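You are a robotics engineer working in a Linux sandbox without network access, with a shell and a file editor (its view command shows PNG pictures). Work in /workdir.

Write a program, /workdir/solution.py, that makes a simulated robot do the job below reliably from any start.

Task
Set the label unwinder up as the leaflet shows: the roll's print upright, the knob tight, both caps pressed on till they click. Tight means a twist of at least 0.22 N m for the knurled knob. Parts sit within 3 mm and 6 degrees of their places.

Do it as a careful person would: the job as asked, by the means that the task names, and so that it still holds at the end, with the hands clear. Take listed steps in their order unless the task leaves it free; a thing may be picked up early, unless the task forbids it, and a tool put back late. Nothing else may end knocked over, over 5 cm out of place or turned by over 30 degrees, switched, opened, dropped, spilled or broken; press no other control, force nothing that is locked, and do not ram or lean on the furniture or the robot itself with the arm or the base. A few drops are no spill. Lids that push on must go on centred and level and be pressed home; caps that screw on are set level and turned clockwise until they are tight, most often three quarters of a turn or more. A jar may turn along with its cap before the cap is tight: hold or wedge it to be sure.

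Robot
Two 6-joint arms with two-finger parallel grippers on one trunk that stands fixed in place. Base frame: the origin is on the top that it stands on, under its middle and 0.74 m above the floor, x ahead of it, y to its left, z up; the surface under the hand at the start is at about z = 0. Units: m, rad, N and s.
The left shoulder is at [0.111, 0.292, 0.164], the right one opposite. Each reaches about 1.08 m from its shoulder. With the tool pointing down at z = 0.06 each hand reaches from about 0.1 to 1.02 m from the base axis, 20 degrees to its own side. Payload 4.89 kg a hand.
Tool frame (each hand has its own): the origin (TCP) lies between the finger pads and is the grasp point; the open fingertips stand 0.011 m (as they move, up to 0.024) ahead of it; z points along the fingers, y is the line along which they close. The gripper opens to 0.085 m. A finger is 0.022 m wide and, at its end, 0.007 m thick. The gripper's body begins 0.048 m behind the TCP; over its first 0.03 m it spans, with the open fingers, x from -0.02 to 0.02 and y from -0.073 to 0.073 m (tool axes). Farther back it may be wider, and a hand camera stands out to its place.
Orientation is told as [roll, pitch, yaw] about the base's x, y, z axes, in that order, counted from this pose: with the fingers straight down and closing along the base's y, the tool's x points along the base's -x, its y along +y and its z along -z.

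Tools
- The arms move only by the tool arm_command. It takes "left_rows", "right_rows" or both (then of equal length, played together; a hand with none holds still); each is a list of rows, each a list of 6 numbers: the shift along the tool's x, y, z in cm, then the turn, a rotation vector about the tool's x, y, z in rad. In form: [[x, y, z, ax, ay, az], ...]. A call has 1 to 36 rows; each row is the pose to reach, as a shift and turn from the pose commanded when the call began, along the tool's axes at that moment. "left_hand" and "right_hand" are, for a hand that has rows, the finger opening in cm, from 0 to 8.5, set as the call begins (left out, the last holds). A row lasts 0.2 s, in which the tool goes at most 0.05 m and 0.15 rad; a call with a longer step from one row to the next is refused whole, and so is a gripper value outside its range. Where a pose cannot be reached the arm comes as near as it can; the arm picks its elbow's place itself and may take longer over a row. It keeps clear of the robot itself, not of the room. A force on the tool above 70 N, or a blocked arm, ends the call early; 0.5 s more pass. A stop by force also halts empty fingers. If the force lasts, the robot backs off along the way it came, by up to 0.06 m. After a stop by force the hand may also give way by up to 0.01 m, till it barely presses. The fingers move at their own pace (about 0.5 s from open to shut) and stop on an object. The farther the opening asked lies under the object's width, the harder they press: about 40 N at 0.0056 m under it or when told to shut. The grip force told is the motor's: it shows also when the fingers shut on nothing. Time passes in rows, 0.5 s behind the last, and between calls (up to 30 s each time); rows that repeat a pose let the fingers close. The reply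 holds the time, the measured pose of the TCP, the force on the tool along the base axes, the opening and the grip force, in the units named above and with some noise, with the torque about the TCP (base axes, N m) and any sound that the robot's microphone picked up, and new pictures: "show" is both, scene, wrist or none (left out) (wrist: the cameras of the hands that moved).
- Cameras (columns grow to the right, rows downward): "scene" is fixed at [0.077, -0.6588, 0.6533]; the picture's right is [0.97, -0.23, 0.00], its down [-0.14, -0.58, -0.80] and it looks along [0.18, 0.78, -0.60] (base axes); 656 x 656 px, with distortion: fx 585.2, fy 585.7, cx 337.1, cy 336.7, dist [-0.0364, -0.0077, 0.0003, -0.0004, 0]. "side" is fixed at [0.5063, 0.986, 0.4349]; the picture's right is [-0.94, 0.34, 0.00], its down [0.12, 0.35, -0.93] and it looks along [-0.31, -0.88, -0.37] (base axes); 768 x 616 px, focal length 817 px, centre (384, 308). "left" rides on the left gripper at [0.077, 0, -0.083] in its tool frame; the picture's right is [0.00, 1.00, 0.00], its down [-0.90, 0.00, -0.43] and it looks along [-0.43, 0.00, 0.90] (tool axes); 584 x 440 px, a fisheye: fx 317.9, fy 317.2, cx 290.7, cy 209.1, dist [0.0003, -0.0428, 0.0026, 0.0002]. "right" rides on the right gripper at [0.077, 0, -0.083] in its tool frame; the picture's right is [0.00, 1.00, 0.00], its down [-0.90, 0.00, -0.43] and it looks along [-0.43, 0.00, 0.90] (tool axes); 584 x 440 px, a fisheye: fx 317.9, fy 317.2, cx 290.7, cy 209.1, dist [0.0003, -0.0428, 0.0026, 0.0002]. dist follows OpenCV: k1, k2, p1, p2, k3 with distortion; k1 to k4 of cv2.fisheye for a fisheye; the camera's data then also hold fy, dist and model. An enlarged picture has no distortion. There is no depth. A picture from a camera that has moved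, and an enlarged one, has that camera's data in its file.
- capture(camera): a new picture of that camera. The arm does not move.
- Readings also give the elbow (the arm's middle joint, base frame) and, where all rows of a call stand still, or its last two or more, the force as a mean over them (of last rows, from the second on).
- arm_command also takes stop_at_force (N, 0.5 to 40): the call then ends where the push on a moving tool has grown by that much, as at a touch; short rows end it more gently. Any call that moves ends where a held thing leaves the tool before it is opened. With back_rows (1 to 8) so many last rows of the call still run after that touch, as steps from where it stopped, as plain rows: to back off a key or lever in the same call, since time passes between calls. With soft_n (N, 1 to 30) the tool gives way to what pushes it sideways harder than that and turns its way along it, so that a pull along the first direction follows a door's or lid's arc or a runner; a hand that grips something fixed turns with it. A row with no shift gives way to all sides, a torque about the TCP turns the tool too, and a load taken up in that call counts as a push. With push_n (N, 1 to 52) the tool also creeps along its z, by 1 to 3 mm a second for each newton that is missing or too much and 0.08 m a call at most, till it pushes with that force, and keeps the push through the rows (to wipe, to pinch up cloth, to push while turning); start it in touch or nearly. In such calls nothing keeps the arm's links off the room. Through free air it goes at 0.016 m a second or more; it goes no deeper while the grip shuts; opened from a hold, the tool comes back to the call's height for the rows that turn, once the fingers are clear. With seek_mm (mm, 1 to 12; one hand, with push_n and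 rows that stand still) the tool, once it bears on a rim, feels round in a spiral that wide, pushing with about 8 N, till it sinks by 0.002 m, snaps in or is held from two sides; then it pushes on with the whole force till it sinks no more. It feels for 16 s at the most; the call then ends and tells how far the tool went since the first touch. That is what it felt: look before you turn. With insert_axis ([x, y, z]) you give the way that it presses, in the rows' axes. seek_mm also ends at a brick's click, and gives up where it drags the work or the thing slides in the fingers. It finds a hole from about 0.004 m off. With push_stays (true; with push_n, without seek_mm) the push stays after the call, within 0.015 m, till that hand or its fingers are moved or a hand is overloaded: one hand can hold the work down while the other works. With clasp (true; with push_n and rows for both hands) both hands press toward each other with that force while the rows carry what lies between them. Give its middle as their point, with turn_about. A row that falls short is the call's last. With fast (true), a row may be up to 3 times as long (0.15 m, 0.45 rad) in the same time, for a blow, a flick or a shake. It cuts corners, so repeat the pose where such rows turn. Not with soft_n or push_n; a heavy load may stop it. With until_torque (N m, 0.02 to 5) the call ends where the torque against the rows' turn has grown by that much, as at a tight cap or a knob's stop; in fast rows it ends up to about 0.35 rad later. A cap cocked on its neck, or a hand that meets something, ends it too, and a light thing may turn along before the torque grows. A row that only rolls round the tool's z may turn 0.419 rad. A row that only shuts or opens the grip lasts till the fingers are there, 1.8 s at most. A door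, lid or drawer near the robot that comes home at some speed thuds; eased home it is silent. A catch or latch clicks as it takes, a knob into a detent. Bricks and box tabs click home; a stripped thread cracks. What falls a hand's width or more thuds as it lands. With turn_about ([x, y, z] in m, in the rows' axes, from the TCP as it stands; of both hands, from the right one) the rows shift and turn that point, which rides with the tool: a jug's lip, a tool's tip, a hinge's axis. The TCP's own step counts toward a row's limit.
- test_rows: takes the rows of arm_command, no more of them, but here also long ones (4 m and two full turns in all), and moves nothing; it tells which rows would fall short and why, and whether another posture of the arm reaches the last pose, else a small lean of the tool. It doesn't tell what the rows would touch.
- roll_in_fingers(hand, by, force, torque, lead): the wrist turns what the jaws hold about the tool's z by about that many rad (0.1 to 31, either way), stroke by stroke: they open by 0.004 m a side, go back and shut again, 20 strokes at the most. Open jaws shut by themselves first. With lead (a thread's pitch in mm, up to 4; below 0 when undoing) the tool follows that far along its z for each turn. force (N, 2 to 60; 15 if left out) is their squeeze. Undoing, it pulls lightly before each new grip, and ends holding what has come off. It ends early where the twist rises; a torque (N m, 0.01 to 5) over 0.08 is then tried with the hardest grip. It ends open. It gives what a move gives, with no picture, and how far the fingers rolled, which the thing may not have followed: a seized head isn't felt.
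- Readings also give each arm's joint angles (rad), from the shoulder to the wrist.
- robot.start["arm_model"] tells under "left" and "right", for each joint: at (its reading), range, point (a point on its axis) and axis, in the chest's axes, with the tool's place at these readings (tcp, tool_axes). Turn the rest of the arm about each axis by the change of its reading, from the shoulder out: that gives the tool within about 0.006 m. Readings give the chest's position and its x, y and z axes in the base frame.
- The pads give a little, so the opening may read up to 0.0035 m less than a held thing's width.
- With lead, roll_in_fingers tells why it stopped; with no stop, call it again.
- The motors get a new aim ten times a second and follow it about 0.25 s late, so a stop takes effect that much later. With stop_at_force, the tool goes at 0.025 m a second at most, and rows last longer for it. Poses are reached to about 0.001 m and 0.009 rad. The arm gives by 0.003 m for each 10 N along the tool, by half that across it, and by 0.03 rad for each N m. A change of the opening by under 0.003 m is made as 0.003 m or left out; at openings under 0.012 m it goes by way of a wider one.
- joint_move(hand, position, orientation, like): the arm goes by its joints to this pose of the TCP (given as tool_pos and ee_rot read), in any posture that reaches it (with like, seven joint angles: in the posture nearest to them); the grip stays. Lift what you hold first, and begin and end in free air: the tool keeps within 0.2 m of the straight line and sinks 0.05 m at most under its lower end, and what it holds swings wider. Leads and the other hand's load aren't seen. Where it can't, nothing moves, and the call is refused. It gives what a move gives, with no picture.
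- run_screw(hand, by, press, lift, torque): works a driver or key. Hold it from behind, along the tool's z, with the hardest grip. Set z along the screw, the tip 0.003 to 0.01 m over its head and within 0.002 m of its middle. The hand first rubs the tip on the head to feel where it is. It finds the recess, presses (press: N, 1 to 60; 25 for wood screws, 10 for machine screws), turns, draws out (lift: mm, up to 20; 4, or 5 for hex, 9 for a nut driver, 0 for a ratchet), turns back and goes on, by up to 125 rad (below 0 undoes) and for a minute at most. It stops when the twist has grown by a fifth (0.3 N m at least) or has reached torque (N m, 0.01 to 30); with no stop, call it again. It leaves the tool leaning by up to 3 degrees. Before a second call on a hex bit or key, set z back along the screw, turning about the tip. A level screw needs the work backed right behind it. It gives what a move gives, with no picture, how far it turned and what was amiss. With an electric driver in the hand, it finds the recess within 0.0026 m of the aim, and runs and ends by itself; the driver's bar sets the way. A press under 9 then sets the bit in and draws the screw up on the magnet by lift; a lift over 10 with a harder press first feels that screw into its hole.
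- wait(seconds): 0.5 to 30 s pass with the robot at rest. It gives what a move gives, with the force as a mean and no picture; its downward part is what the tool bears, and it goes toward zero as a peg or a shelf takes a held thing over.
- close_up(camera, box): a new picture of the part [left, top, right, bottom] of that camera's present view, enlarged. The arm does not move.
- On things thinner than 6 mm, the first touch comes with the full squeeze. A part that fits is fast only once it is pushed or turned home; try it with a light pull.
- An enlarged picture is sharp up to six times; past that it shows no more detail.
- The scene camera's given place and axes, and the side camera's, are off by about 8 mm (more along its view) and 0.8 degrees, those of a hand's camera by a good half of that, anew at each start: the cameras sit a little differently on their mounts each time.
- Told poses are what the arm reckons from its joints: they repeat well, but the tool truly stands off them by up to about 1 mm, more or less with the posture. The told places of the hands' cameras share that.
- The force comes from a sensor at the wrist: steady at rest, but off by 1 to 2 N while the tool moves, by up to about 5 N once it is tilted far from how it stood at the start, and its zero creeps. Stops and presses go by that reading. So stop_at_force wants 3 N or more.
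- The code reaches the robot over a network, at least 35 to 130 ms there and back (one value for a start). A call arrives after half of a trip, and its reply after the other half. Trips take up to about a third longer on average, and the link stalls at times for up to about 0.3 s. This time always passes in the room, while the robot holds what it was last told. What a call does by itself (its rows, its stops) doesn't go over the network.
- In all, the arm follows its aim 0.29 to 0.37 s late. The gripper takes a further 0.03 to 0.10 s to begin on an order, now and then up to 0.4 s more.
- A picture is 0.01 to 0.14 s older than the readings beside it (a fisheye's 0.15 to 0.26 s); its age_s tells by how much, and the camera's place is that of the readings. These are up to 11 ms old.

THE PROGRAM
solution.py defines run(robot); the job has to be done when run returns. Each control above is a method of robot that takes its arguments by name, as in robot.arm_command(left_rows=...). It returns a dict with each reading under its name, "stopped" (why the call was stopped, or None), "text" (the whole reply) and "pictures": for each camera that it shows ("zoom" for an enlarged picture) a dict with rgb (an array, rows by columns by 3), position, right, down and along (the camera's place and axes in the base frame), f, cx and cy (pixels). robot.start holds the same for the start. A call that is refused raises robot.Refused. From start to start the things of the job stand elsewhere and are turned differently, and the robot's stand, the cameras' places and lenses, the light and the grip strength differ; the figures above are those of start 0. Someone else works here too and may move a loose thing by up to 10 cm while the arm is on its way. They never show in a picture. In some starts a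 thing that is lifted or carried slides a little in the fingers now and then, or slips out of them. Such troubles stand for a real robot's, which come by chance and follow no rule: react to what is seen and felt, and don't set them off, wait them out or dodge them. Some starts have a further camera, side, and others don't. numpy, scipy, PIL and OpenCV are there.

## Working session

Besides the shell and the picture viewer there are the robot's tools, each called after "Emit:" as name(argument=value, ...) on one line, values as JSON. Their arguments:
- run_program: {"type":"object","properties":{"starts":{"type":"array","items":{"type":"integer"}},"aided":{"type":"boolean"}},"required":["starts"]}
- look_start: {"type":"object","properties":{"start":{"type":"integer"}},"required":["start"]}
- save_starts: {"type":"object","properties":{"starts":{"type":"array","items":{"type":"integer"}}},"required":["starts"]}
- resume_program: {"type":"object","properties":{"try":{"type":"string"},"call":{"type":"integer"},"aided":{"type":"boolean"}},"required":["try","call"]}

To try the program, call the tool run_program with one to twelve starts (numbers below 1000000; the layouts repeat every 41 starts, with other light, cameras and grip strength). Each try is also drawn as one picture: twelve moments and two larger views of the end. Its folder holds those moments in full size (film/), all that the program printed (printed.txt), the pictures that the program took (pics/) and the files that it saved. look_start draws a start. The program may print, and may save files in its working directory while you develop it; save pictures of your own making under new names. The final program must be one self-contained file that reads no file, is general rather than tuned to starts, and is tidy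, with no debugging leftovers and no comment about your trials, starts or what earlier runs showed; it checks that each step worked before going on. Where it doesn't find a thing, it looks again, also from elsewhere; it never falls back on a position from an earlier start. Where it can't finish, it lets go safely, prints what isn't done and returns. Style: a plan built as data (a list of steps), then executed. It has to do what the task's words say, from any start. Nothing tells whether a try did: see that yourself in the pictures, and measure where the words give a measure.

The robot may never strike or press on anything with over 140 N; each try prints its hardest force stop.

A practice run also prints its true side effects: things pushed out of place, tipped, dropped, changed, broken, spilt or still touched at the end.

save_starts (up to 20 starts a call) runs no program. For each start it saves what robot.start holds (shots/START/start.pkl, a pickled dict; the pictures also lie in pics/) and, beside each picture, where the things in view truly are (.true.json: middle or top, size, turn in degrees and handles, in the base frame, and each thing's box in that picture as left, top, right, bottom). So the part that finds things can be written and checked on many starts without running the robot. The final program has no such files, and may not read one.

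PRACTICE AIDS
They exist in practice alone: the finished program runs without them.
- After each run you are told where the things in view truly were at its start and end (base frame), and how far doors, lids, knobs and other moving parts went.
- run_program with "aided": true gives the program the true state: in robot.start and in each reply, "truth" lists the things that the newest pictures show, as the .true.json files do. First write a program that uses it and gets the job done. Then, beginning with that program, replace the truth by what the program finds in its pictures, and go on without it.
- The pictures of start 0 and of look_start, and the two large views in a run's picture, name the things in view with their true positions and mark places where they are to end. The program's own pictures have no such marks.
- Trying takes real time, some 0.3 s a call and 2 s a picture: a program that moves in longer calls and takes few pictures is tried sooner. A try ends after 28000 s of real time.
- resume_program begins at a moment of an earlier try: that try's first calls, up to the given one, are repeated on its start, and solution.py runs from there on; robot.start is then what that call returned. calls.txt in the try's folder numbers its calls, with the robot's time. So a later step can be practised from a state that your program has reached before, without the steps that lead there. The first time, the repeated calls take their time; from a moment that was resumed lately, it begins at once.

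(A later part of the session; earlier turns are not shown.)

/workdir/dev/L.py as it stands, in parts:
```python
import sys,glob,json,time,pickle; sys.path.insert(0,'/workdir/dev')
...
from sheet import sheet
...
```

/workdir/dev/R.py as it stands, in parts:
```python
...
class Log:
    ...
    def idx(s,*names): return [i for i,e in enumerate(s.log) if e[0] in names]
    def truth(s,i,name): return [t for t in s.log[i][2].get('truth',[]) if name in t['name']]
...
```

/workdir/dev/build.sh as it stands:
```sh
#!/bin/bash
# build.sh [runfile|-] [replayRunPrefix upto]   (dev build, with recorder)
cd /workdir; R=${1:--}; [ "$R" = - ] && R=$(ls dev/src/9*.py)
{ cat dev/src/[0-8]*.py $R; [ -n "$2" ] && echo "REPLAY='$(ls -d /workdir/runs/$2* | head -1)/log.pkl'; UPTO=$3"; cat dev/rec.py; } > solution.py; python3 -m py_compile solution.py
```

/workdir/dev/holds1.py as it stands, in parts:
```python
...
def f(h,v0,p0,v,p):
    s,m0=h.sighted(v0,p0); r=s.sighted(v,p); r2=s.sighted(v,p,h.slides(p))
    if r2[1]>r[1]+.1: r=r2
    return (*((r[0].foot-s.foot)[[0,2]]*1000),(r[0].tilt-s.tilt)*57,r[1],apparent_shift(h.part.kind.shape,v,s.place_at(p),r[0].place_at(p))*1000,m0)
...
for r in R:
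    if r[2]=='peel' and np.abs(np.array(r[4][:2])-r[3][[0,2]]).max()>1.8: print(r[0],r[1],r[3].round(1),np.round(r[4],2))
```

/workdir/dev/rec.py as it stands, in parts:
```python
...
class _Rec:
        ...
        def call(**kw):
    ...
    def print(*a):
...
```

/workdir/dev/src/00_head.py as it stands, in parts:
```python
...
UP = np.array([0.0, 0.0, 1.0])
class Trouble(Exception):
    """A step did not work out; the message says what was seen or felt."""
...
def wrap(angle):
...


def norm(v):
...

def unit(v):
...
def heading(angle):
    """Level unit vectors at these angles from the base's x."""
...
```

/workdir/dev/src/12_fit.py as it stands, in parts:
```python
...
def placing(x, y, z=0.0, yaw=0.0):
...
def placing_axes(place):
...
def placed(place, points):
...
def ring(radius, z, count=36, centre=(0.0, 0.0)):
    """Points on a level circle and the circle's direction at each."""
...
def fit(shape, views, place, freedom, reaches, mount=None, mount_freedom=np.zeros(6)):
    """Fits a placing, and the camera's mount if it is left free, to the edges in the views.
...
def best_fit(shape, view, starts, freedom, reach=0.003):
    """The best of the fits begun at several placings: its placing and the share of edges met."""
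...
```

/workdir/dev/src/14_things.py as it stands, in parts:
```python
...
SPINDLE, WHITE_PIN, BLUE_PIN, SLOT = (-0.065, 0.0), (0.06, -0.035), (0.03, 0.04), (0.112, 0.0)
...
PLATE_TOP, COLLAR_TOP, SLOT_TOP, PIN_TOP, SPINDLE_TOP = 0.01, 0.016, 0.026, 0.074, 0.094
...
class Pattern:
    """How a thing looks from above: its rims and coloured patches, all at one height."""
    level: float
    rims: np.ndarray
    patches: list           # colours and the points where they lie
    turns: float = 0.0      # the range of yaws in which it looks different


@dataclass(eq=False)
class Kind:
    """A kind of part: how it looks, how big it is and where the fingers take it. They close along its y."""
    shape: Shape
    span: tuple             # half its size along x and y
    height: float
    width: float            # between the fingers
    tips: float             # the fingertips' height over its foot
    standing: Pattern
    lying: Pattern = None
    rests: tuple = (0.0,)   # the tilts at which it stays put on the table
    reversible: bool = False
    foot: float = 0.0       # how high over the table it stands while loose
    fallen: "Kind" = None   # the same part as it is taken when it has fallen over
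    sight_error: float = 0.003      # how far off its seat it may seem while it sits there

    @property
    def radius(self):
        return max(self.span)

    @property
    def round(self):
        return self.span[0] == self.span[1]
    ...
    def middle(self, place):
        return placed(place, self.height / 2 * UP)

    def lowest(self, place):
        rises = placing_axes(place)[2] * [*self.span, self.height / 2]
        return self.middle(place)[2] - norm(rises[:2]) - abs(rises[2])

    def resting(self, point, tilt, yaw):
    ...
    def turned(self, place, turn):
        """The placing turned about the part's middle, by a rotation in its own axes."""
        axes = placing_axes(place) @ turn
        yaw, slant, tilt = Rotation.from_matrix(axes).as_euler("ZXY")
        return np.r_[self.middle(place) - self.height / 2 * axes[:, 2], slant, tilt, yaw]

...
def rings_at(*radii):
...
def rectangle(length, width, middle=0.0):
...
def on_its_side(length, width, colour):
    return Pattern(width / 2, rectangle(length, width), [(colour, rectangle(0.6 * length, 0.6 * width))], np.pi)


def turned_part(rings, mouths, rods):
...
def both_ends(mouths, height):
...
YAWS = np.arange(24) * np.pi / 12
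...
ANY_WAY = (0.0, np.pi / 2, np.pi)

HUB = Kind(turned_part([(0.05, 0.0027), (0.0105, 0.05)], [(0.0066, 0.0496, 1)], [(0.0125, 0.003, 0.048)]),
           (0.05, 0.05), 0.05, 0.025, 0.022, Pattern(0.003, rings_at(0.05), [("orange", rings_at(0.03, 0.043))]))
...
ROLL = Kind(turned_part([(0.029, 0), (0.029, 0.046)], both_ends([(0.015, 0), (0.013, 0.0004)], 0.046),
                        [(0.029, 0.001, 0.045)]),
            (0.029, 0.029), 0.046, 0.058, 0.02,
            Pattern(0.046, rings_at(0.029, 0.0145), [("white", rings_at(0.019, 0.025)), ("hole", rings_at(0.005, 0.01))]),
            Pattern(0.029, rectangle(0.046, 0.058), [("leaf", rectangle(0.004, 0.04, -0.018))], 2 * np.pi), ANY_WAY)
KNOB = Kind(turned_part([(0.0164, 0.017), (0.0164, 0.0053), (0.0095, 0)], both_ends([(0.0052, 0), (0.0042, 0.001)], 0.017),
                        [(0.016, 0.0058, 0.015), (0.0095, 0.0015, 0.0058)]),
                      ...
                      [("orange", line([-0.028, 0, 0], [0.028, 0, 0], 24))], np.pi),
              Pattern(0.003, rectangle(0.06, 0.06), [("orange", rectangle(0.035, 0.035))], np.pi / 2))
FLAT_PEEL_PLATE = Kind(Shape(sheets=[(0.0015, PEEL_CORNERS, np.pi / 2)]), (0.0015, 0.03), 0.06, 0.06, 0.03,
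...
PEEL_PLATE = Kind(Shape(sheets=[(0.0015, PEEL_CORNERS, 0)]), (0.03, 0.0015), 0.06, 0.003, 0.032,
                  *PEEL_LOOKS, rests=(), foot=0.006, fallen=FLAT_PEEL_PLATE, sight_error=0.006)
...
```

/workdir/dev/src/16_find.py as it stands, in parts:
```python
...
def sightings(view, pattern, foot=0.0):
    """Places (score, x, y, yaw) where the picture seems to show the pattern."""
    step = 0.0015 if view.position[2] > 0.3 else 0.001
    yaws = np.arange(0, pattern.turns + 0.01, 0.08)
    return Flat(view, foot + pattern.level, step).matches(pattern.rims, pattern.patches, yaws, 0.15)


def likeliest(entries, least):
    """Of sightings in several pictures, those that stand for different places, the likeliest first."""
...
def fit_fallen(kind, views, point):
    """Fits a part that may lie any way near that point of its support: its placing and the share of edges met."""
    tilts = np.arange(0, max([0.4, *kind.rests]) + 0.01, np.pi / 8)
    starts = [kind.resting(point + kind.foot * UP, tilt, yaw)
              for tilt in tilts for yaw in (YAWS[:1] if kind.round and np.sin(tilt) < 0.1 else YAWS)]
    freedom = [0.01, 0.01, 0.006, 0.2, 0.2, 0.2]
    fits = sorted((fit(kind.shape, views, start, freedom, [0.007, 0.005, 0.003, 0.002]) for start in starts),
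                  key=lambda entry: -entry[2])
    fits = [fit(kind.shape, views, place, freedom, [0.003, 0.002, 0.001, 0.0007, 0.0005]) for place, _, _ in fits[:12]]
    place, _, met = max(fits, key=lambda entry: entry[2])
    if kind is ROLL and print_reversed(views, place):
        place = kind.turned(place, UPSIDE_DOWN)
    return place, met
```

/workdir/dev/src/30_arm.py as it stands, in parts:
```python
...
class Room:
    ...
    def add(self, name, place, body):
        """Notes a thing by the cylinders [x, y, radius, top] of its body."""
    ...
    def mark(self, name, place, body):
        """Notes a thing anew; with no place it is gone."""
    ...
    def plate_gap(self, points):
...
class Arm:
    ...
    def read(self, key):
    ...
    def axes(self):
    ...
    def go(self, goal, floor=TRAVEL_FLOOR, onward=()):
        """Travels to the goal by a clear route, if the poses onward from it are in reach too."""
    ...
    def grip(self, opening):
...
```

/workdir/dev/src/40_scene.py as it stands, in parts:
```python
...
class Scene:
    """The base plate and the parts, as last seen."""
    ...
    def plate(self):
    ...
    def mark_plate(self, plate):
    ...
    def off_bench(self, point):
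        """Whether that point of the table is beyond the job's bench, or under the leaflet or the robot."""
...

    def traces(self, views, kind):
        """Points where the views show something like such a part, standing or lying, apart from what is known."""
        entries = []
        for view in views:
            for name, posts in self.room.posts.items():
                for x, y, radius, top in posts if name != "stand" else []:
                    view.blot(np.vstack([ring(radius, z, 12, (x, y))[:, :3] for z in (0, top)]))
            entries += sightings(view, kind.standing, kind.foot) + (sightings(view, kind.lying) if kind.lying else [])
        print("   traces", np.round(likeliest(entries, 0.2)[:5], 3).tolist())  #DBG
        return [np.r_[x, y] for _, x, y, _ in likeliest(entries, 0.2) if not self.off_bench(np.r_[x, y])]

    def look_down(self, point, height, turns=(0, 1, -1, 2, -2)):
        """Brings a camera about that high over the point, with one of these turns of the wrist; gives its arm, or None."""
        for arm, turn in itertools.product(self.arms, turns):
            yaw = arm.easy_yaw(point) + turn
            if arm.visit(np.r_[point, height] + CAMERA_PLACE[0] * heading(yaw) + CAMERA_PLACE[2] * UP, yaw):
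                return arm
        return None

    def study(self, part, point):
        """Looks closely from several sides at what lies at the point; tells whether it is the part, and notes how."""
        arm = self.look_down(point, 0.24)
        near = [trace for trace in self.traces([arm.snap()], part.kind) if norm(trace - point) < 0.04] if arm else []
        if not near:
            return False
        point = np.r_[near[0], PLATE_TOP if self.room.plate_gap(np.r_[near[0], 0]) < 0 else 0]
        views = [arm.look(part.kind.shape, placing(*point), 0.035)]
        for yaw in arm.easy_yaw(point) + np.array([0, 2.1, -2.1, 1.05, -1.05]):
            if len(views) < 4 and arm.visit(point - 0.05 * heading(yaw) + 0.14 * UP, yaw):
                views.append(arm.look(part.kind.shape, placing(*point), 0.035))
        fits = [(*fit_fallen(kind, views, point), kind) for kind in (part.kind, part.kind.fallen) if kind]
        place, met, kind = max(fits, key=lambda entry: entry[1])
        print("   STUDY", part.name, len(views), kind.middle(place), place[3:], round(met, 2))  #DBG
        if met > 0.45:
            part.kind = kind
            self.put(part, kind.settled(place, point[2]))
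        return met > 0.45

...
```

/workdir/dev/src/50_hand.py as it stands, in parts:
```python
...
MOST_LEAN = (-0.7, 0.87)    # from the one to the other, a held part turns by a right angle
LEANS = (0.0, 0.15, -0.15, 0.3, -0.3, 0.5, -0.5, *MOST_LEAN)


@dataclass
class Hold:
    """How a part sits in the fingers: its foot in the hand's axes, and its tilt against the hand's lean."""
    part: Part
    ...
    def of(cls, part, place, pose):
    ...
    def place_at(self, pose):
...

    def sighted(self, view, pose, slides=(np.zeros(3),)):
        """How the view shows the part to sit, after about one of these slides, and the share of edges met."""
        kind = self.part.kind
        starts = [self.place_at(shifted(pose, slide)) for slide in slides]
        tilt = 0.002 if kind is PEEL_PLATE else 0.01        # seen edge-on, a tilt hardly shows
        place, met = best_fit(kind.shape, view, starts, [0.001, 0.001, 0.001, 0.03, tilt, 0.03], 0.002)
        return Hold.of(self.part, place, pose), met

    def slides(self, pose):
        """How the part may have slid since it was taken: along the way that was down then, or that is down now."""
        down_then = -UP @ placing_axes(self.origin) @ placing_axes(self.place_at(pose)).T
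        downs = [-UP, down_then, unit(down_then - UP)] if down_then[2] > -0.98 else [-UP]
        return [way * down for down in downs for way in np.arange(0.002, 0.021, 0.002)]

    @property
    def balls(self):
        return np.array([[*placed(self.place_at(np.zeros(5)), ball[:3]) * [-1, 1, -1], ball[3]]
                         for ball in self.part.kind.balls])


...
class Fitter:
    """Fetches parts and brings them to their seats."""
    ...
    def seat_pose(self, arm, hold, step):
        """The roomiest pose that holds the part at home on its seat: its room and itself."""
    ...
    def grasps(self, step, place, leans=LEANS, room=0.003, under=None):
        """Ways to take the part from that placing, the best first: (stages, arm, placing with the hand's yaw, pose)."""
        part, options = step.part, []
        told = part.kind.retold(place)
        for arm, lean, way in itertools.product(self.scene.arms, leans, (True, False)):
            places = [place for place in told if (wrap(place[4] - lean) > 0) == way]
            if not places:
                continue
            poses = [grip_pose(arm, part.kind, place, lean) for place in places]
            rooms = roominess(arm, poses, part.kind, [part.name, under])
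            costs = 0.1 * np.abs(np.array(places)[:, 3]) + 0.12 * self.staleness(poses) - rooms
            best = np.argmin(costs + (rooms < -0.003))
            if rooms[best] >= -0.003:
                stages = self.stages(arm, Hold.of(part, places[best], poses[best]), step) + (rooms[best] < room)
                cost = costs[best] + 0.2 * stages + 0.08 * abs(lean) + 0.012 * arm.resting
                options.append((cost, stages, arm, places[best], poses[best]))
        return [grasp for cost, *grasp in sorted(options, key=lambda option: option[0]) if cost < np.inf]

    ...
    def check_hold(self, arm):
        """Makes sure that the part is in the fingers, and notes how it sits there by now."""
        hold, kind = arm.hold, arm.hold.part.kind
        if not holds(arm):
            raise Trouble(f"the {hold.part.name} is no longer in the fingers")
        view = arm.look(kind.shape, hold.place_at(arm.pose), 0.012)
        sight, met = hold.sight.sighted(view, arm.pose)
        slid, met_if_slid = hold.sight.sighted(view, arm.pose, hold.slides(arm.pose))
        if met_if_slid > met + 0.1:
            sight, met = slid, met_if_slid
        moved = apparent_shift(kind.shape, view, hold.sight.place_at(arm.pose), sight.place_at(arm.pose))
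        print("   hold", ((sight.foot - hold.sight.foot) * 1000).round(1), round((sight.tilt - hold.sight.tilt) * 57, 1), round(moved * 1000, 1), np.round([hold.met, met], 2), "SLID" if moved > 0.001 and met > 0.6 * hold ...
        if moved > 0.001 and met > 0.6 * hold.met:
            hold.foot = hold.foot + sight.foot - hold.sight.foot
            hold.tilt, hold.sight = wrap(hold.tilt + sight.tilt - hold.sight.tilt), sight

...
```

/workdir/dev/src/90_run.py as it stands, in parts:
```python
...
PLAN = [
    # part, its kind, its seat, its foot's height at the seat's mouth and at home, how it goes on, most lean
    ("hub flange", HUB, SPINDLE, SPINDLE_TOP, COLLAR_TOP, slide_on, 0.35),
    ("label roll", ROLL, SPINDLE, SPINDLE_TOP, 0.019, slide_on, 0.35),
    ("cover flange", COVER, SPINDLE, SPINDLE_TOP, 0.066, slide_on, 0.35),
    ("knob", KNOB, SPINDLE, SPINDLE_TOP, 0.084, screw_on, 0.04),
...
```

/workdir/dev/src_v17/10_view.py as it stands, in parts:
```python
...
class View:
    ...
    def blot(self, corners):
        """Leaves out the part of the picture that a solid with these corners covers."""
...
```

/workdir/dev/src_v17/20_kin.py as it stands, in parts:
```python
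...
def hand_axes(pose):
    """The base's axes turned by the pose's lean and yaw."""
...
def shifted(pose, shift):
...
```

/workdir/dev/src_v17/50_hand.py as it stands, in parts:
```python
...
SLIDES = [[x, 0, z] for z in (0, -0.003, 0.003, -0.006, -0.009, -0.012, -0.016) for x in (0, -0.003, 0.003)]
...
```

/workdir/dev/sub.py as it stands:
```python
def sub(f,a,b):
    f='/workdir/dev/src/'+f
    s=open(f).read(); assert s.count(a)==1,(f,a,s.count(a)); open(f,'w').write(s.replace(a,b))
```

```bash
cd /workdir/dev; python3 - <<'E'
from sub import sub
s=open('src/50_hand.py').read()
a=s.index('    def sighted('); b=s.index('    @property\n    def balls')
s=s[:a]+'''    def sighted(self, view, pose, slides=((0, 0, 0),)):
        """How the view shows the part to sit, after about one of these slides, and the share of edges met."""
        kind = self.part.kind
        starts = [self.place_at(shifted(pose, hand_axes(pose) @ slide)) for slide in slides]
        tilt = 0.002 if kind is PEEL_PLATE else 0.01        # seen edge-on, a tilt hardly shows
        place, met = best_fit(kind.shape, view, starts, [0.001, 0.001, 0.001, 0.03, tilt, 0.03], 0.002)
        return Hold.of(self.part, place, pose), met

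'''+s[b:]
s=s.replace('*MOST_LEAN)\n\n\n@dataclass\nclass Hold','*MOST_LEAN)\nSLIDES = [(x, 0, -z) for x in np.arange(-0.009, 0.01, 0.003) for z in np.arange(0, 0.021, 0.0025)]\n\n\n@dataclass\nclass Hold')
s=s.replace('''        slid, met_if_slid = hold.sight.sighted(view, arm.pose, hold.slides(arm.pose))
        if met_if_slid > met + 0.1:
            sight, met = slid, met_if_slid
''','''        if met < 0.75 * hold.met:
            slid, met_if_slid = hold.sight.sighted(view, arm.pose, SLIDES)
            if met_if_slid > met + 0.1:
                sight, met = slid, met_if_slid
''')
open('src/50_hand.py','w').write(s)
E
sed -i 's/; r2=s.sighted(v,p,h.slides(p))/; r2=s.sighted(v,p,SLIDES) if r[1]<.75*m0 else r/' holds1.py; sed -i "s/r\[2\]=='peel' and np.abs/np.abs/" holds1.py; time OMP_NUM_THREADS=1 OPENBLAS_NUM_THREADS=1 python3 holds1.py
```

```text
hub 37  7 x 1.2 z 0.8 t 0.4 rms 0.43 low met 0
label 37  3 x 1.1 z 0.9 t 1.4 rms 0.45 low met 0
cover 37  1 x 2.6 z 0.7 t 0.3 rms 0.55 low met 1
knob 40  2 x 0.9 z 0.7 t 0.1 rms 0.39 low met 0
roller 78  9 x 2.0 z 1.2 t 0.3 rms 0.46 low met 0
cap 74  3 x 1.1 z 1.1 t 0.9 rms 0.46 low met 0
peel 48  9 x 2.2 z 1.9 t 0.3 rms 0.65 low met 0
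021_start8 174 [-0.9  0.4 -0.1] [ 1.28 -0.22  1.07  0.22  1.4   0.54]
024_start11 218 [ 0.5  0.8 -0.1] [-1.53 -0.52  0.15  0.82  2.    0.86]
024_start15 200 [ 1.1 -0.3  0. ] [-1.5   0.07 -0.25  0.66  1.45  0.54]
024_start27 339 [-0.  -1.6 -0. ] [-1.69  1.83 -0.19  0.75  1.03  0.68]
025_start98 252 [-0.5 -0.1 -4.4] [-0.6  -2.52 -0.26  0.57  3.33  0.74]
025_start99 274 [-1.3  0.8  0.6] [ 0.99 -0.09  0.05  0.88  1.15  0.84]
028_start107 189 [-1.6 -0.4 -0.1] [ 0.44  0.49 -0.07  0.87  0.87  0.85]
real	0m12.151s
user	0m22.034s
sys	0m0.572s
```

```bash
cd /workdir/dev; python3 - <<'E'
from sub import sub
s=open('src/40_scene.py').read()
a=s.index('    def traces('); b=s.index('    def look_down')
s=s[:a]+'''    def support(self, point):
        """The height of what a part lies on at that point: a fitted flange, the base plate or the table."""
        flanges = [top for *middle, radius, top in self.room.posts[SPINDLE]
                   if radius > ROLL.radius and norm(np.subtract(point, middle)) < radius]
        return max(flanges, default=PLATE_TOP if self.room.plate_gap(np.r_[point, 0]) < 0 else 0)

    def traces(self, views, kind):
        """Points where the views show something like such a part, standing or lying, apart from what is known."""
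        entries, flange = [], self.support(placed(self.plate, [*SPINDLE, 0])[:2])
        patterns = [pattern for pattern in (kind.standing, kind.lying) if pattern]
        for view in views:
            entries += [entry for pattern in patterns for entry in sightings(view, pattern, flange)
                        if self.support(entry[1:3]) == flange]
            for name, posts in self.room.posts.items():
                for x, y, radius, top in posts if name != "stand" else []:
                    view.blot(np.vstack([ring(radius, z, 12, (x, y))[:, :3] for z in (0, top)]))
            entries += [entry for pattern, foot in zip(patterns, (kind.foot, 0)) for entry in sightings(view, pattern, foot)]
        print("   traces", np.round(likeliest(entries, 0.2)[:5], 3).tolist())  #DBG
        return [np.r_[x, y] for _, x, y, _ in likeliest(entries, 0.2) if not self.off_bench(np.r_[x, y])]

'''+s[b:]
s=s.replace('''point = np.r_[near[0], PLATE_TOP if self.room.plate_gap(np.r_[near[0], 0]) < 0 else 0]''','''point = np.r_[near[0], self.support(near[0])]''')
s=s.replace('''arm = self.look_down(point, 0.24)''','''arm = self.look_down(point, 0.24 + self.support(point))''')
open('src/40_scene.py','w').write(s)
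E
sed -n '/def put/,/def off_bench/p' src/40_scene.py
cat > near_tail.py <<'E'

# ---- dev only: stage drops near the seat
DROP = {"hub flange", "label roll", "cover flange", "knob"}
_present = Fitter.present
_dropped = set()
def _drop_present(self, arm, step):
    name = step.part.name
    if name in DROP and name not in _dropped:
        _dropped.add(name)
        rng = np.random.default_rng(int(abs(self.scene.plate[1]) * 1e6) + len(_dropped))
        _, home = self.seat_pose(arm, arm.hold, step)
        way = unit(np.r_[(arm.pose - home)[:2], 0]) * rng.uniform(0.012, 0.05)
        arm.go(shifted(home, way + (0.105 - step.home) * UP))
        arm.grip(step.part.kind.width + 0.02)
        reply = arm.rig.call("wait", seconds=1.5)
        print("SEEK fell", round(norm(way), 3), [(t["centre"], t["tilt"]) for t in reply["truth"] if name[:3] in t["name"] or name in t["name"]])
        raise Trouble(f"staged drop of {name}")
    _present(self, arm, step)
Fitter.present = _drop_present
del PLAN[4:]
E
cat src/90_run.py near_tail.py > exp_near.py; ./build.sh dev/exp_near.py
```

```text
    def put(self, part, place):
        kind, part.place = part.kind, place
        if place is not None:
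            part.last_at = kind.middle(place)[:2]
        if place is not None and abs(place[4]) > 0.5:
            middle = kind.middle(place)
            self.room.mark(part.name, placing(*middle[:2]), [(0, 0, max(kind.radius, kind.height / 2), 2 * middle[2])])
        else:
            self.room.mark(part.name, place, kind.body)
            if place is not None and kind.foot:
                self.room.mark("stand", place, STAND)

    def off_bench(self, point):
```

Emit:
run_program(starts=[120,121,124,125], aided=true)

```text
start 120: the program ran to its end; ended at 355 s after 231 calls; force stops 0; side effects: none; picture: runs/029_start120/film.png
truly, at the start (base frame, m): hub flange middle [0.105, 0.272, 0.025], turned -126.0 degrees; basil label roll middle [0.191, 0.14, 0.023], turned 34.0 degrees; cover flange middle [0.366, 0.311, 0.009], turned -109.0 degrees; guide roller middle [0.566, -0.191, 0.025], turned 25.0 degrees; guide roller middle [0.157, -0.216, 0.025], turned -48.0 degrees; peel plate middle [0.356, -0.204, 0.036], turned -103.0 degrees; knurled knob middle [0.482, 0.195, 0.009], turned -24.0 degrees; retaining cap middle [0.457, 0.0, 0.008], turned 118.0 degrees; retaining cap middle [0.425, -0.237, 0.008], turned -72.0 degrees; leaflet middle [0.624, 0.085, 0.133], turned -90.0 degrees; plate stand middle [0.356, -0.204, 0.008], turned -103.0 degrees; thick roller middle [0.31, -0.342, 0.03], turned -90.0 degrees
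truly, at the end (base frame, m): hub flange middle [0.261, 0.191, 0.024], turned -28.0 degrees; basil label roll middle [0.189, 0.14, 0.023], turned 35.0 degrees; cover flange middle [0.366, 0.311, 0.009], turned -109.0 degrees; guide roller middle [0.566, -0.191, 0.025], turned 25.0 degrees; guide roller middle [0.157, -0.216, 0.025], turned -48.0 degrees; peel plate middle [0.356, -0.204, 0.036], turned -103.0 degrees; knurled knob middle [0.482, 0.195, 0.009], turned -24.0 degrees; retaining cap middle [0.457, 0.0, 0.008], turned 118.0 degrees; retaining cap middle [0.425, -0.237, 0.008], turned -72.0 degrees
[104]    STUDY hub flange 4 [0.0545 0.2619 0.0255] [-0.0033 -0.0018  0.0558] 0.64
[118] SEEK fell 0.014 [([0.317, 0.128, 0.115], 16)]
[118] Mishap: staged drop of hub flange.
[189]    STUDY hub flange 4 [0.2645 0.1793 0.0539] [0.0613 0.2792 5.4732] 0.1
[227] Mishap: the hub flange is not to be seen.
[227] Stopped: the hub flange could not be fitted. Not done: hub flange, label roll, cover flange, knob.

start 121: the program ran to its end; ended at 287 s after 187 calls; force stops 0; side effects: none; picture: runs/029_start121/film.png
truly, at the start (base frame, m): hub flange middle [0.116, 0.225, 0.025], turned 55.0 degrees; basil label roll middle [0.331, 0.286, 0.023], turned 171.0 degrees; cover flange middle [0.396, 0.166, 0.009], turned 75.0 degrees; guide roller middle [0.182, -0.282, 0.025], turned -175.0 degrees; guide roller middle [0.132, -0.012, 0.025], turned -40.0 degrees; peel plate middle [0.339, -0.252, 0.036], turned -92.0 degrees; knurled knob middle [0.244, 0.406, 0.009], turned 125.0 degrees; retaining cap middle [0.026, -0.161, 0.008], turned 2.0 degrees; retaining cap middle [0.203, -0.195, 0.008], turned -110.0 degrees; leaflet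 middle [0.571, 0.011, 0.133], turned -90.0 degrees; plate stand middle [0.339, -0.252, 0.008], turned -92.0 degrees
truly, at the end (base frame, m): hub flange middle [0.255, 0.096, 0.064], turned 39.0 degrees; basil label roll middle [0.331, 0.286, 0.023], turned 171.0 degrees; cover flange middle [0.396, 0.166, 0.009], turned 75.0 degrees; guide roller middle [0.182, -0.282, 0.025], turned -175.0 degrees; guide roller middle [0.132, -0.012, 0.025], turned -40.0 degrees; peel plate middle [0.339, -0.252, 0.036], turned -92.0 degrees; knurled knob middle [0.244, 0.406, 0.009], turned 125.0 degrees; retaining cap middle [0.026, -0.161, 0.008], turned 2.0 degrees; retaining cap middle [0.203, -0.195, 0.008], turned -110.0 degrees
[87] SEEK fell 0.04 [([0.255, 0.096, 0.064], 71)]
[87] Mishap: staged drop of hub flange.
[183] Mishap: the hub flange is not to be seen.
[183] Stopped: the hub flange could not be fitted. Not done: hub flange, label roll, cover flange, knob.

start 124: the program ran to its end; ended at 438 s after 276 calls; force stops 0; side effects: none; picture: runs/029_start124/film.png
truly, at the start (base frame, m): hub flange middle [0.061, 0.21, 0.025], turned 46.0 degrees; basil label roll middle [0.384, 0.348, 0.023], turned -122.0 degrees; cover flange middle [0.256, 0.334, 0.009], turned -152.0 degrees; guide roller middle [0.227, -0.148, 0.025], turned -160.0 degrees; guide roller middle [0.387, 0.008, 0.025], turned -82.0 degrees; peel plate middle [0.296, -0.136, 0.036], turned -122.0 degrees; knurled knob middle [0.139, 0.092, 0.009], turned 72.0 degrees; retaining cap middle [0.426, -0.235, 0.008], turned 46.0 degrees; retaining cap middle [0.106, -0.047, 0.008], turned -125.0 degrees; leaflet middle [0.566, 0.222, 0.133], turned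 -86.0 degrees; plate stand middle [0.296, -0.136, 0.008], turned -122.0 degrees
truly, at the end (base frame, m): hub flange middle [0.213, 0.18, 0.025], turned 158.0 degrees; basil label roll middle [0.384, 0.348, 0.023], turned -122.0 degrees; cover flange middle [0.256, 0.334, 0.009], turned -152.0 degrees; guide roller middle [0.227, -0.148, 0.025], turned -160.0 degrees; guide roller middle [0.387, 0.008, 0.025], turned -82.0 degrees; peel plate middle [0.296, -0.136, 0.036], turned -122.0 degrees; knurled knob middle [0.139, 0.092, 0.009], turned 72.0 degrees; retaining cap middle [0.426, -0.235, 0.008], turned 46.0 degrees; retaining cap middle [0.106, -0.047, 0.008], turned -125.0 degrees
[87] SEEK fell 0.04 [([0.213, 0.18, 0.025], 138)]
[87] Mishap: staged drop of hub flange.
[117]    STUDY hub flange 4 [0.2263 0.1861 0.0498] [0.0413 0.3571 0.506 ] 0.07
[169]    STUDY hub flange 4 [0.2218 0.1772 0.0573] [0.1241 0.2871 0.73  ] 0.1
[183]    STUDY hub flange 4 [0.2231 0.1761 0.0572] [0.0277 0.3111 0.2476] 0.08
[197]    STUDY hub flange 4 [0.2317 0.1765 0.053 ] [ 0.1061  0.4688 -0.0432] 0.09
[244]    STUDY hub flange 4 [0.2256 0.187  0.0496] [0.0923 0.3553 0.7449] 0.08
[258]    STUDY hub flange 4 [0.2259 0.1872 0.0487] [0.0714 0.3778 0.7554] 0.07
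[272]    STUDY hub flange 4 [0.2382 0.1836 0.034 ] [ 0.1461 -0.1077  0.0009] 0.08
[272] Mishap: the hub flange is not to be seen.
[272] Stopped: the hub flange could not be fitted. Not done: hub flange, label roll, cover flange, knob.

start 125: the program ran to its end; ended at 285 s after 183 calls; force stops 0; side effects: none; picture: runs/029_start125/film.png
truly, at the start (base frame, m): hub flange middle [0.136, 0.043, 0.025], turned 170.0 degrees; basil label roll middle [0.219, 0.259, 0.023], turned -48.0 degrees; cover flange middle [0.568, 0.384, 0.009], turned -36.0 degrees; guide roller middle [0.283, -0.134, 0.025], turned -5.0 degrees; guide roller middle [0.358, -0.165, 0.025], turned 85.0 degrees; peel plate middle [0.449, -0.189, 0.036], turned -98.0 degrees; knurled knob middle [0.323, 0.326, 0.009], turned -65.0 degrees; retaining cap middle [0.443, -0.068, 0.008], turned 102.0 degrees; retaining cap middle [0.467, 0.02, 0.008], turned -24.0 degrees; leaflet middle [0.609, 0.053, 0.133], turned -87.0 degrees; plate stand middle [0.449, -0.189, 0.008], turned -98.0 degrees
truly, at the end (base frame, m): hub flange middle [0.305, 0.094, 0.063], turned -110.0 degrees; basil label roll middle [0.219, 0.259, 0.023], turned -48.0 degrees; cover flange middle [0.568, 0.384, 0.009], turned -36.0 degrees; guide roller middle [0.283, -0.134, 0.025], turned -5.0 degrees; guide roller middle [0.358, -0.165, 0.025], turned 85.0 degrees; peel plate middle [0.449, -0.189, 0.036], turned -98.0 degrees; knurled knob middle [0.323, 0.326, 0.009], turned -65.0 degrees; retaining cap middle [0.443, -0.068, 0.008], turned 102.0 degrees; retaining cap middle [0.467, 0.02, 0.008], turned -24.0 degrees
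[87] SEEK fell 0.045 [([0.305, 0.094, 0.063], 73)]
[87] Mishap: staged drop of hub flange.
[179] Mishap: the hub flange is not to be seen.
[179] Stopped: the hub flange could not be fitted. Not done: hub flange, label roll, cover flange, knob.
```

```bash
cd /workdir/dev; python3 - <<'E'
from R import *
import re
ims=[]
for s in (120,121,124,125):
    G=Log(f'029_start{s}'); L=open(G.dir+'/dbg.txt').read().splitlines()
    i0=int(re.match(r'\[(\d+)',[l for l in L if 'staged drop' in l][0]).group(1))
    i=[i for i in G.idx('capture') if i>i0][0]; v=G.view(i); print(s,i,v.position, [(t['centre'],t['tilt']) for t in G.truth(i-1,'hub')])
    ims.append(v.rgb[20:320,140:440].astype(np.uint8))
cv2.imwrite('hub.png',np.hstack(ims)[...,::-1])
E
```

```text
120 127 [0.3187 0.1253 0.3571] [([0.261, 0.191, 0.024], 129)]
121 96 [0.2581 0.0942 0.3592] [([0.255, 0.096, 0.064], 71)]
124 96 [0.2426 0.1819 0.3635] [([0.213, 0.18, 0.025], 138)]
125 96 [0.2938 0.1078 0.3544] [([0.305, 0.094, 0.063], 73)]
```

View /workdir/dev/hub.png

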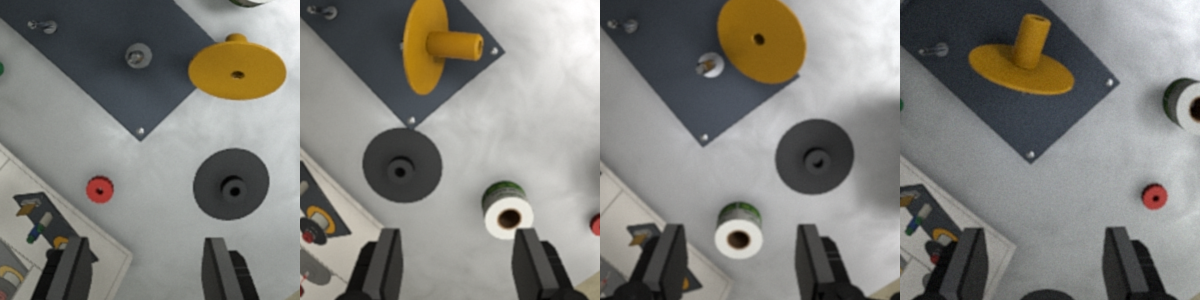

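```bash
cd /workdir/dev; cp -r src src_v4; grep -n "\.lowest(\|\.middle(\|\.lying\|\.rests\b\|\.body\|\.balls\|\.resting(\|height / 2" src/* | grep -v "^src/14_things" | cut -c1-190
```

```text
src/16_find.py:133:    tilts = np.arange(0, max([0.4, *kind.rests]) + 0.01, np.pi / 8)
src/16_find.py:134:    starts = [kind.resting(point + kind.foot * UP, tilt, yaw)
src/30_arm.py:122:        return self.hold.balls if self.hold else NO_LOAD
src/30_arm.py:145:        others = np.vstack([TRUNK, self.other.balls(self.other.rest if alone else self.other.pose)])
src/40_scene.py:92:            part.last_at = kind.middle(place)[:2]
src/40_scene.py:94:            middle = kind.middle(place)
src/40_scene.py:95:            self.room.mark(part.name, placing(*middle[:2]), [(0, 0, max(kind.radius, kind.height / 2), 2 * middle[2])])
src/40_scene.py:97:            self.room.mark(part.name, place, kind.body)
src/40_scene.py:142:        patterns = [pattern for pattern in (kind.standing, kind.lying) if pattern]
src/40_scene.py:174:        print("   STUDY", part.name, len(views), kind.middle(place), place[3:], round(met, 2))  #DBG
src/50_hand.py:35:        for rest in sorted({way * tilt for tilt in self.part.kind.rests for way in (1, -1)}, key=abs):
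src/50_hand.py:51:                         for ball in self.part.kind.balls])
src/50_hand.py:79:    thickness = 2 * (kind.middle(place)[2] - kind.lowest(place))
src/50_hand.py:80:    point[2] = max(point[2], kind.lowest(place) + min(0.002, thickness - 0.0037) + finger_depth(lean))
src/50_hand.py:142:        return min((1 + round(abs(rest) / (np.pi / 2)) for _, rest in hold.rests()), default=np.inf)
src/50_hand.py:244:        balls = np.insert(spots + 0.005 * UP, 3, max(kind.radius, kind.height / 2), axis=1)[:, None]
src/50_hand.py:251:        for (tilt, rest), spot in itertools.product(hold.rests(), self.free_spots(kind, arm.pose[:3])):
src/50_hand.py:252:            places = [kind.resting(spot, tilt, yaw) for yaw in YAWS]
src/50_hand.py:257:                    onward = self.grasps(step, kind.resting(spot, rest, YAWS[index]), (0.0, *MOST_LEAN), 0.012)
src/50_hand.py:260:        if not kind.rests:
src/50_hand.py:272:            if part.kind.rests and self.rig.room.gap(np.array([[[*place[:2], 0.005, part.kind.radius]]]))[0] < 0.015:
src/50_hand.py:312:        part.last_at = part.kind.middle(arm.hold.place_at(arm.pose))[:2]
src/50_hand.py:332:        self.rig.room.add(step.seat, step.place(arm), step.part.kind.body)
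src/50_hand.py:338:                lowest = arm.hold.part.kind.lowest(arm.hold.place_at(arm.pose))
src/50_hand.py:353:            if part.kind.rests:
```

```bash
cd /workdir/dev; python3 - <<'E'
from sub import sub
f='14_things.py'
sub(f,'''    turns: float = 0.0      # the range of yaws in which it looks different
''','''    turns: float = 0.0      # the range of yaws in which it looks different
    coarse: int = 1         # how many times coarser than usual the search for it may be
''')
sub(f,'''    lying: Pattern = None
''','''    lying: list             # how it may look when it has fallen
''')
sub(f,'''    sight_error: float = 0.003      # how far''','''    most_askew: float = np.pi       # how far the fingers may slope against its axis
    sight_error: float = 0.003      # how far''')
sub(f,'''    @property
    def balls(self):
        """Balls [x, y, z, radius] that fill it out."""''','''    @property
    def flanged(self):
        return self.round and self.radius > self.width

    @property
    def waist(self):
        """The height of the middle of its bulk."""
        return 0.0015 if self.flanged else self.height / 2

    @property
    def balls(self):
        """Balls [x, y, z, radius] that fill it out."""''')
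sub(f,'''        return placed(place, self.height / 2 * UP)

    def lowest(self, place):
        rises = placing_axes(place)[2] * [*self.span, self.height / 2]
        return self.middle(place)[2] - norm(rises[:2]) - abs(rises[2])
''','''        return placed(place, self.waist * UP)

    def heights(self, place):
        """The heights of the points of its hull."""
        if self.round:
            hull = np.vstack([radius * heading(YAWS) + z * UP for _, _, radius, top in self.body for z in (0, top)])
        else:
            hull = list(itertools.product(*np.outer(self.span, [-1, 1]), (0, self.height)))
        return placed(place, hull)[:, 2]

    def lowest(self, place):
        return self.heights(place).min()
''')
sub(f,'self.middle(place) - self.height / 2 * axes[:, 2]','self.middle(place) - self.waist * axes[:, 2]')
sub(f,'''    return Pattern(width / 2, rectangle(length, width), [(colour, rectangle(0.6 * length, 0.6 * width))], np.pi)
''','''    return [Pattern(width / 2, rectangle(length, width), [(colour, rectangle(0.6 * length, 0.6 * width))], np.pi)]


def leaning_flange(colour):
    rims = [rings_at(0.05) * np.tile([share, 1, 1], 2) for share in np.arange(0.25, 0.9, 0.125)]
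    return [Pattern(np.sqrt(0.05 ** 2 - rim[:, 0].max() ** 2), rim, [(colour, 0.7 * rim)], np.pi, 2) for rim in rims]
''')
s=open('src/'+f).read(); a=s.index('HUB = Kind('); b=s.index('KNOB = Kind(')
s=s[:a]+'''HUB = Kind(turned_part([(0.05, 0.0027), (0.0105, 0.05)], [(0.0066, 0.0496, 1), (0.0066, 0, -1), (0.05, 0.0002, -1)],
                       [(0.0125, 0.003, 0.048), (0.05, 0.0004, 0.0026)]),
           (0.05, 0.05), 0.05, 0.025, 0.022, Pattern(0.003, rings_at(0.05), [("orange", rings_at(0.03, 0.043))]),
           leaning_flange("orange"), most_askew=1.65)
COVER = Kind(turned_part([(0.05, 0.0027), (0.0157, 0.0175)], [(0.0066, 0.0175, 1)], [(0.016, 0.003, 0.017)]),
             (0.05, 0.05), 0.018, 0.032, 0.0055, Pattern(0.003, rings_at(0.05), [("black", rings_at(0.03, 0.043))]),
             leaning_flange("black"), most_askew=0.55)
ROLL = Kind(turned_part([(0.029, 0), (0.029, 0.046)], both_ends([(0.015, 0), (0.013, 0.0004)], 0.046),
                        [(0.029, 0.001, 0.045)]),
            (0.029, 0.029), 0.046, 0.058, 0.02,
            Pattern(0.046, rings_at(0.029, 0.0145), [("white", rings_at(0.019, 0.025)), ("hole", rings_at(0.005, 0.01))]),
            [Pattern(0.029, rectangle(0.046, 0.058), [("leaf", rectangle(0.004, 0.04, -0.018))], 2 * np.pi)], ANY_WAY)
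'''+s[b:]
open('src/'+f,'w').write(s)
sub(f,'''              Pattern(0.003, rectangle(0.06, 0.06), [("orange", rectangle(0.035, 0.035))], np.pi / 2))''','''              [Pattern(0.003, rectangle(0.06, 0.06), [("orange", rectangle(0.035, 0.035))], np.pi / 2)])''')
f='16_find.py'
sub(f,'''    step = 0.0015 if view.position[2] > 0.3 else 0.001
    yaws = np.arange(0, pattern.turns + 0.01, 0.08)
''','''    step = pattern.coarse * (0.0015 if view.position[2] > 0.3 else 0.001)
    yaws = np.arange(0, pattern.turns + 0.01, pattern.coarse * 0.08)
''')
sub(f,'''    tilts = np.arange(0, max([0.4, *kind.rests]) + 0.01, np.pi / 8)
''','''    tilts = np.arange(0, kind.most_askew + 0.9 if kind.flanged else max([0.4, *kind.rests]) + 0.01, np.pi / 8)
''')
sub(f,'''    fits = sorted((fit(kind.shape, views, start, freedom, [0.007, 0.005, 0.003, 0.002]) for start in starts),
                  key=lambda entry: -entry[2])
''','''    reaches = [0.014, 0.01] * kind.flanged + [0.007, 0.005, 0.003, 0.002]
    fits = sorted((fit(kind.shape, views, start, freedom, reaches) for start in starts), key=lambda entry: -entry[2])
''')
f='40_scene.py'
sub(f,'''            middle = kind.middle(place)
            self.room.mark(part.name, placing(*middle[:2]), [(0, 0, max(kind.radius, kind.height / 2), 2 * middle[2])])
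''','''            body = [(0, 0, max(kind.radius, kind.height / 2), kind.heights(place).max())]
            self.room.mark(part.name, placing(*part.last_at), body)
''')
sub(f,'''        patterns = [pattern for pattern in (kind.standing, kind.lying) if pattern]
        for view in views:
            entries += [entry for pattern in patterns for entry in sightings(view, pattern, flange)
''','''        for view in views:
            entries += [entry for pattern in (kind.standing, *kind.lying) for entry in sightings(view, pattern, flange)
''')
sub(f,'''            entries += [entry for pattern, foot in zip(patterns, (kind.foot, 0)) for entry in sightings(view, pattern, foot)]
''','''            entries += sightings(view, kind.standing, kind.foot)
            entries += [entry for pattern in kind.lying for entry in sightings(view, pattern)]
''')
f='50_hand.py'
sub(f,'''        for rest in sorted({way * tilt for tilt in self.part.kind.rests for way in (1, -1)}, key=abs):
            tilt = np.clip(wrap(rest - self.tilt), *MOST_LEAN) + self.tilt
            if abs(wrap(tilt - rest)) < 0.25:
''','''        kind = self.part.kind
        for rest in sorted({way * tilt for tilt in kind.rests for way in (1, -1)}, key=abs):
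            tilt = np.clip(wrap(rest - self.tilt), *MOST_LEAN) + self.tilt
            if abs(wrap(tilt - rest)) < (1.0 if kind.flanged else 0.25):
''')
sub(f,'''    thickness = 2 * (kind.middle(place)[2] - kind.lowest(place))
''','''    thickness = np.ptp(kind.heights(place))
''')
sub(f,'''            places = [place for place in told if (wrap(place[4] - lean) > 0) == way]
''','''            places = [place for place in told if -1e-6 < way * wrap(place[4] - lean) < part.kind.most_askew]
''')
sub(f,'itertools.product(self.scene.arms, leans, (True, False))','itertools.product(self.scene.arms, leans, (1, -1))')
E
cat > lean1.py <<'E'
from R import *
import re,sys,time
for run in sys.argv[2:]:
    G=Log(run); L=open(G.dir+'/dbg.txt').read().splitlines(); kind={'hub':HUB,'cover':COVER}[sys.argv[1]]
    i0=int(re.match(r'\[(\d+)',[l for l in L if 'staged drop of '+sys.argv[1] in l][0]).group(1))
    S=Scene(G.rig,[]); S.mark_plate(G.rig.right.plate); I=[i for i in G.idx('capture') if i>i0][:3]; t=time.time()
    print(run,[(t['centre'],t['tilt']) for t in G.truth(I[0]-1,sys.argv[1])]); S.traces([G.view(i) for i in I],kind); print(round(time.time()-t,1))
    Z=[i for i in G.idx('close_up') if i>I[-1]][:4]
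    if len(Z)==4:
        p=S.traces([G.view(i) for i in I],kind)[0]; t=time.time(); pl,met=fit_fallen(kind,[G.view(i) for i in Z],np.r_[p,S.support(p)]); print(placed(pl,kind.height/2*UP),np.degrees(np.arccos(placing_axes(pl)[2,2])),met,round(time.time()-t,1))
E
python3 lean1.py hub 029_start12{0,1,4,5}
```

```text
029_start120 [([0.261, 0.191, 0.024], 129)]
   traces [[0.932, 0.273, 0.202, 0.8], [0.202, 0.36, -0.18, 3.04], [0.282, 0.272, 0.178, 0.96]]
9.2
   traces [[0.932, 0.273, 0.202, 0.8], [0.202, 0.36, -0.18, 3.04], [0.282, 0.272, 0.178, 0.96]]
[0.2608 0.1905 0.0241] 129.4764851479197 0.6428571428571429 7.5
029_start121 [([0.255, 0.096, 0.064], 71)]
   traces [[0.836, 0.27, 0.078, 2.4], [0.358, 0.243, 0.082, 0.16], [0.302, 0.27, 0.102, 1.28]]
9.0
029_start124 [([0.213, 0.18, 0.025], 138)]
   traces [[0.979, 0.225, 0.18, 0.0], [0.737, 0.297, -0.124, 2.88], [0.316, 0.249, 0.18, 3.04], [0.324, 0.207, 0.183, 0.16]]
9.4
   traces [[0.979, 0.225, 0.18, 0.0], [0.737, 0.297, -0.124, 2.88], [0.316, 0.249, 0.18, 3.04], [0.324, 0.207, 0.183, 0.16]]
[0.2127 0.1806 0.026 ] 138.70036463001142 0.5529411764705883 7.6
029_start125 [([0.305, 0.094, 0.063], 73)]
   traces [[0.839, 0.326, 0.104, 0.48], [0.404, 0.443, -0.172, 0.16], [0.289, 0.303, 0.114, 2.56], [0.283, 0.315, 0.081, 1.28]]
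9.6
```

```bash
cd /workdir/dev; python3 - <<'E'
from sub import sub
f='50_hand.py'
sub(f,'''            places = [place for place in told if -1e-6 < way * wrap(place[4] - lean) < part.kind.most_askew]
''','''            askews = wrap(np.array([place[4] for place in told]) - lean)
            places = list(itertools.compress(told, ((askews > 0) == way) & (np.abs(askews) < part.kind.most_askew)))
''')
sub(f,'itertools.product(self.scene.arms, leans, (1, -1))','itertools.product(self.scene.arms, leans, (True, False))')
E
cat src/90_run.py near_tail.py > exp_near.py; ./build.sh dev/exp_near.py
```

```text
(no output)
```

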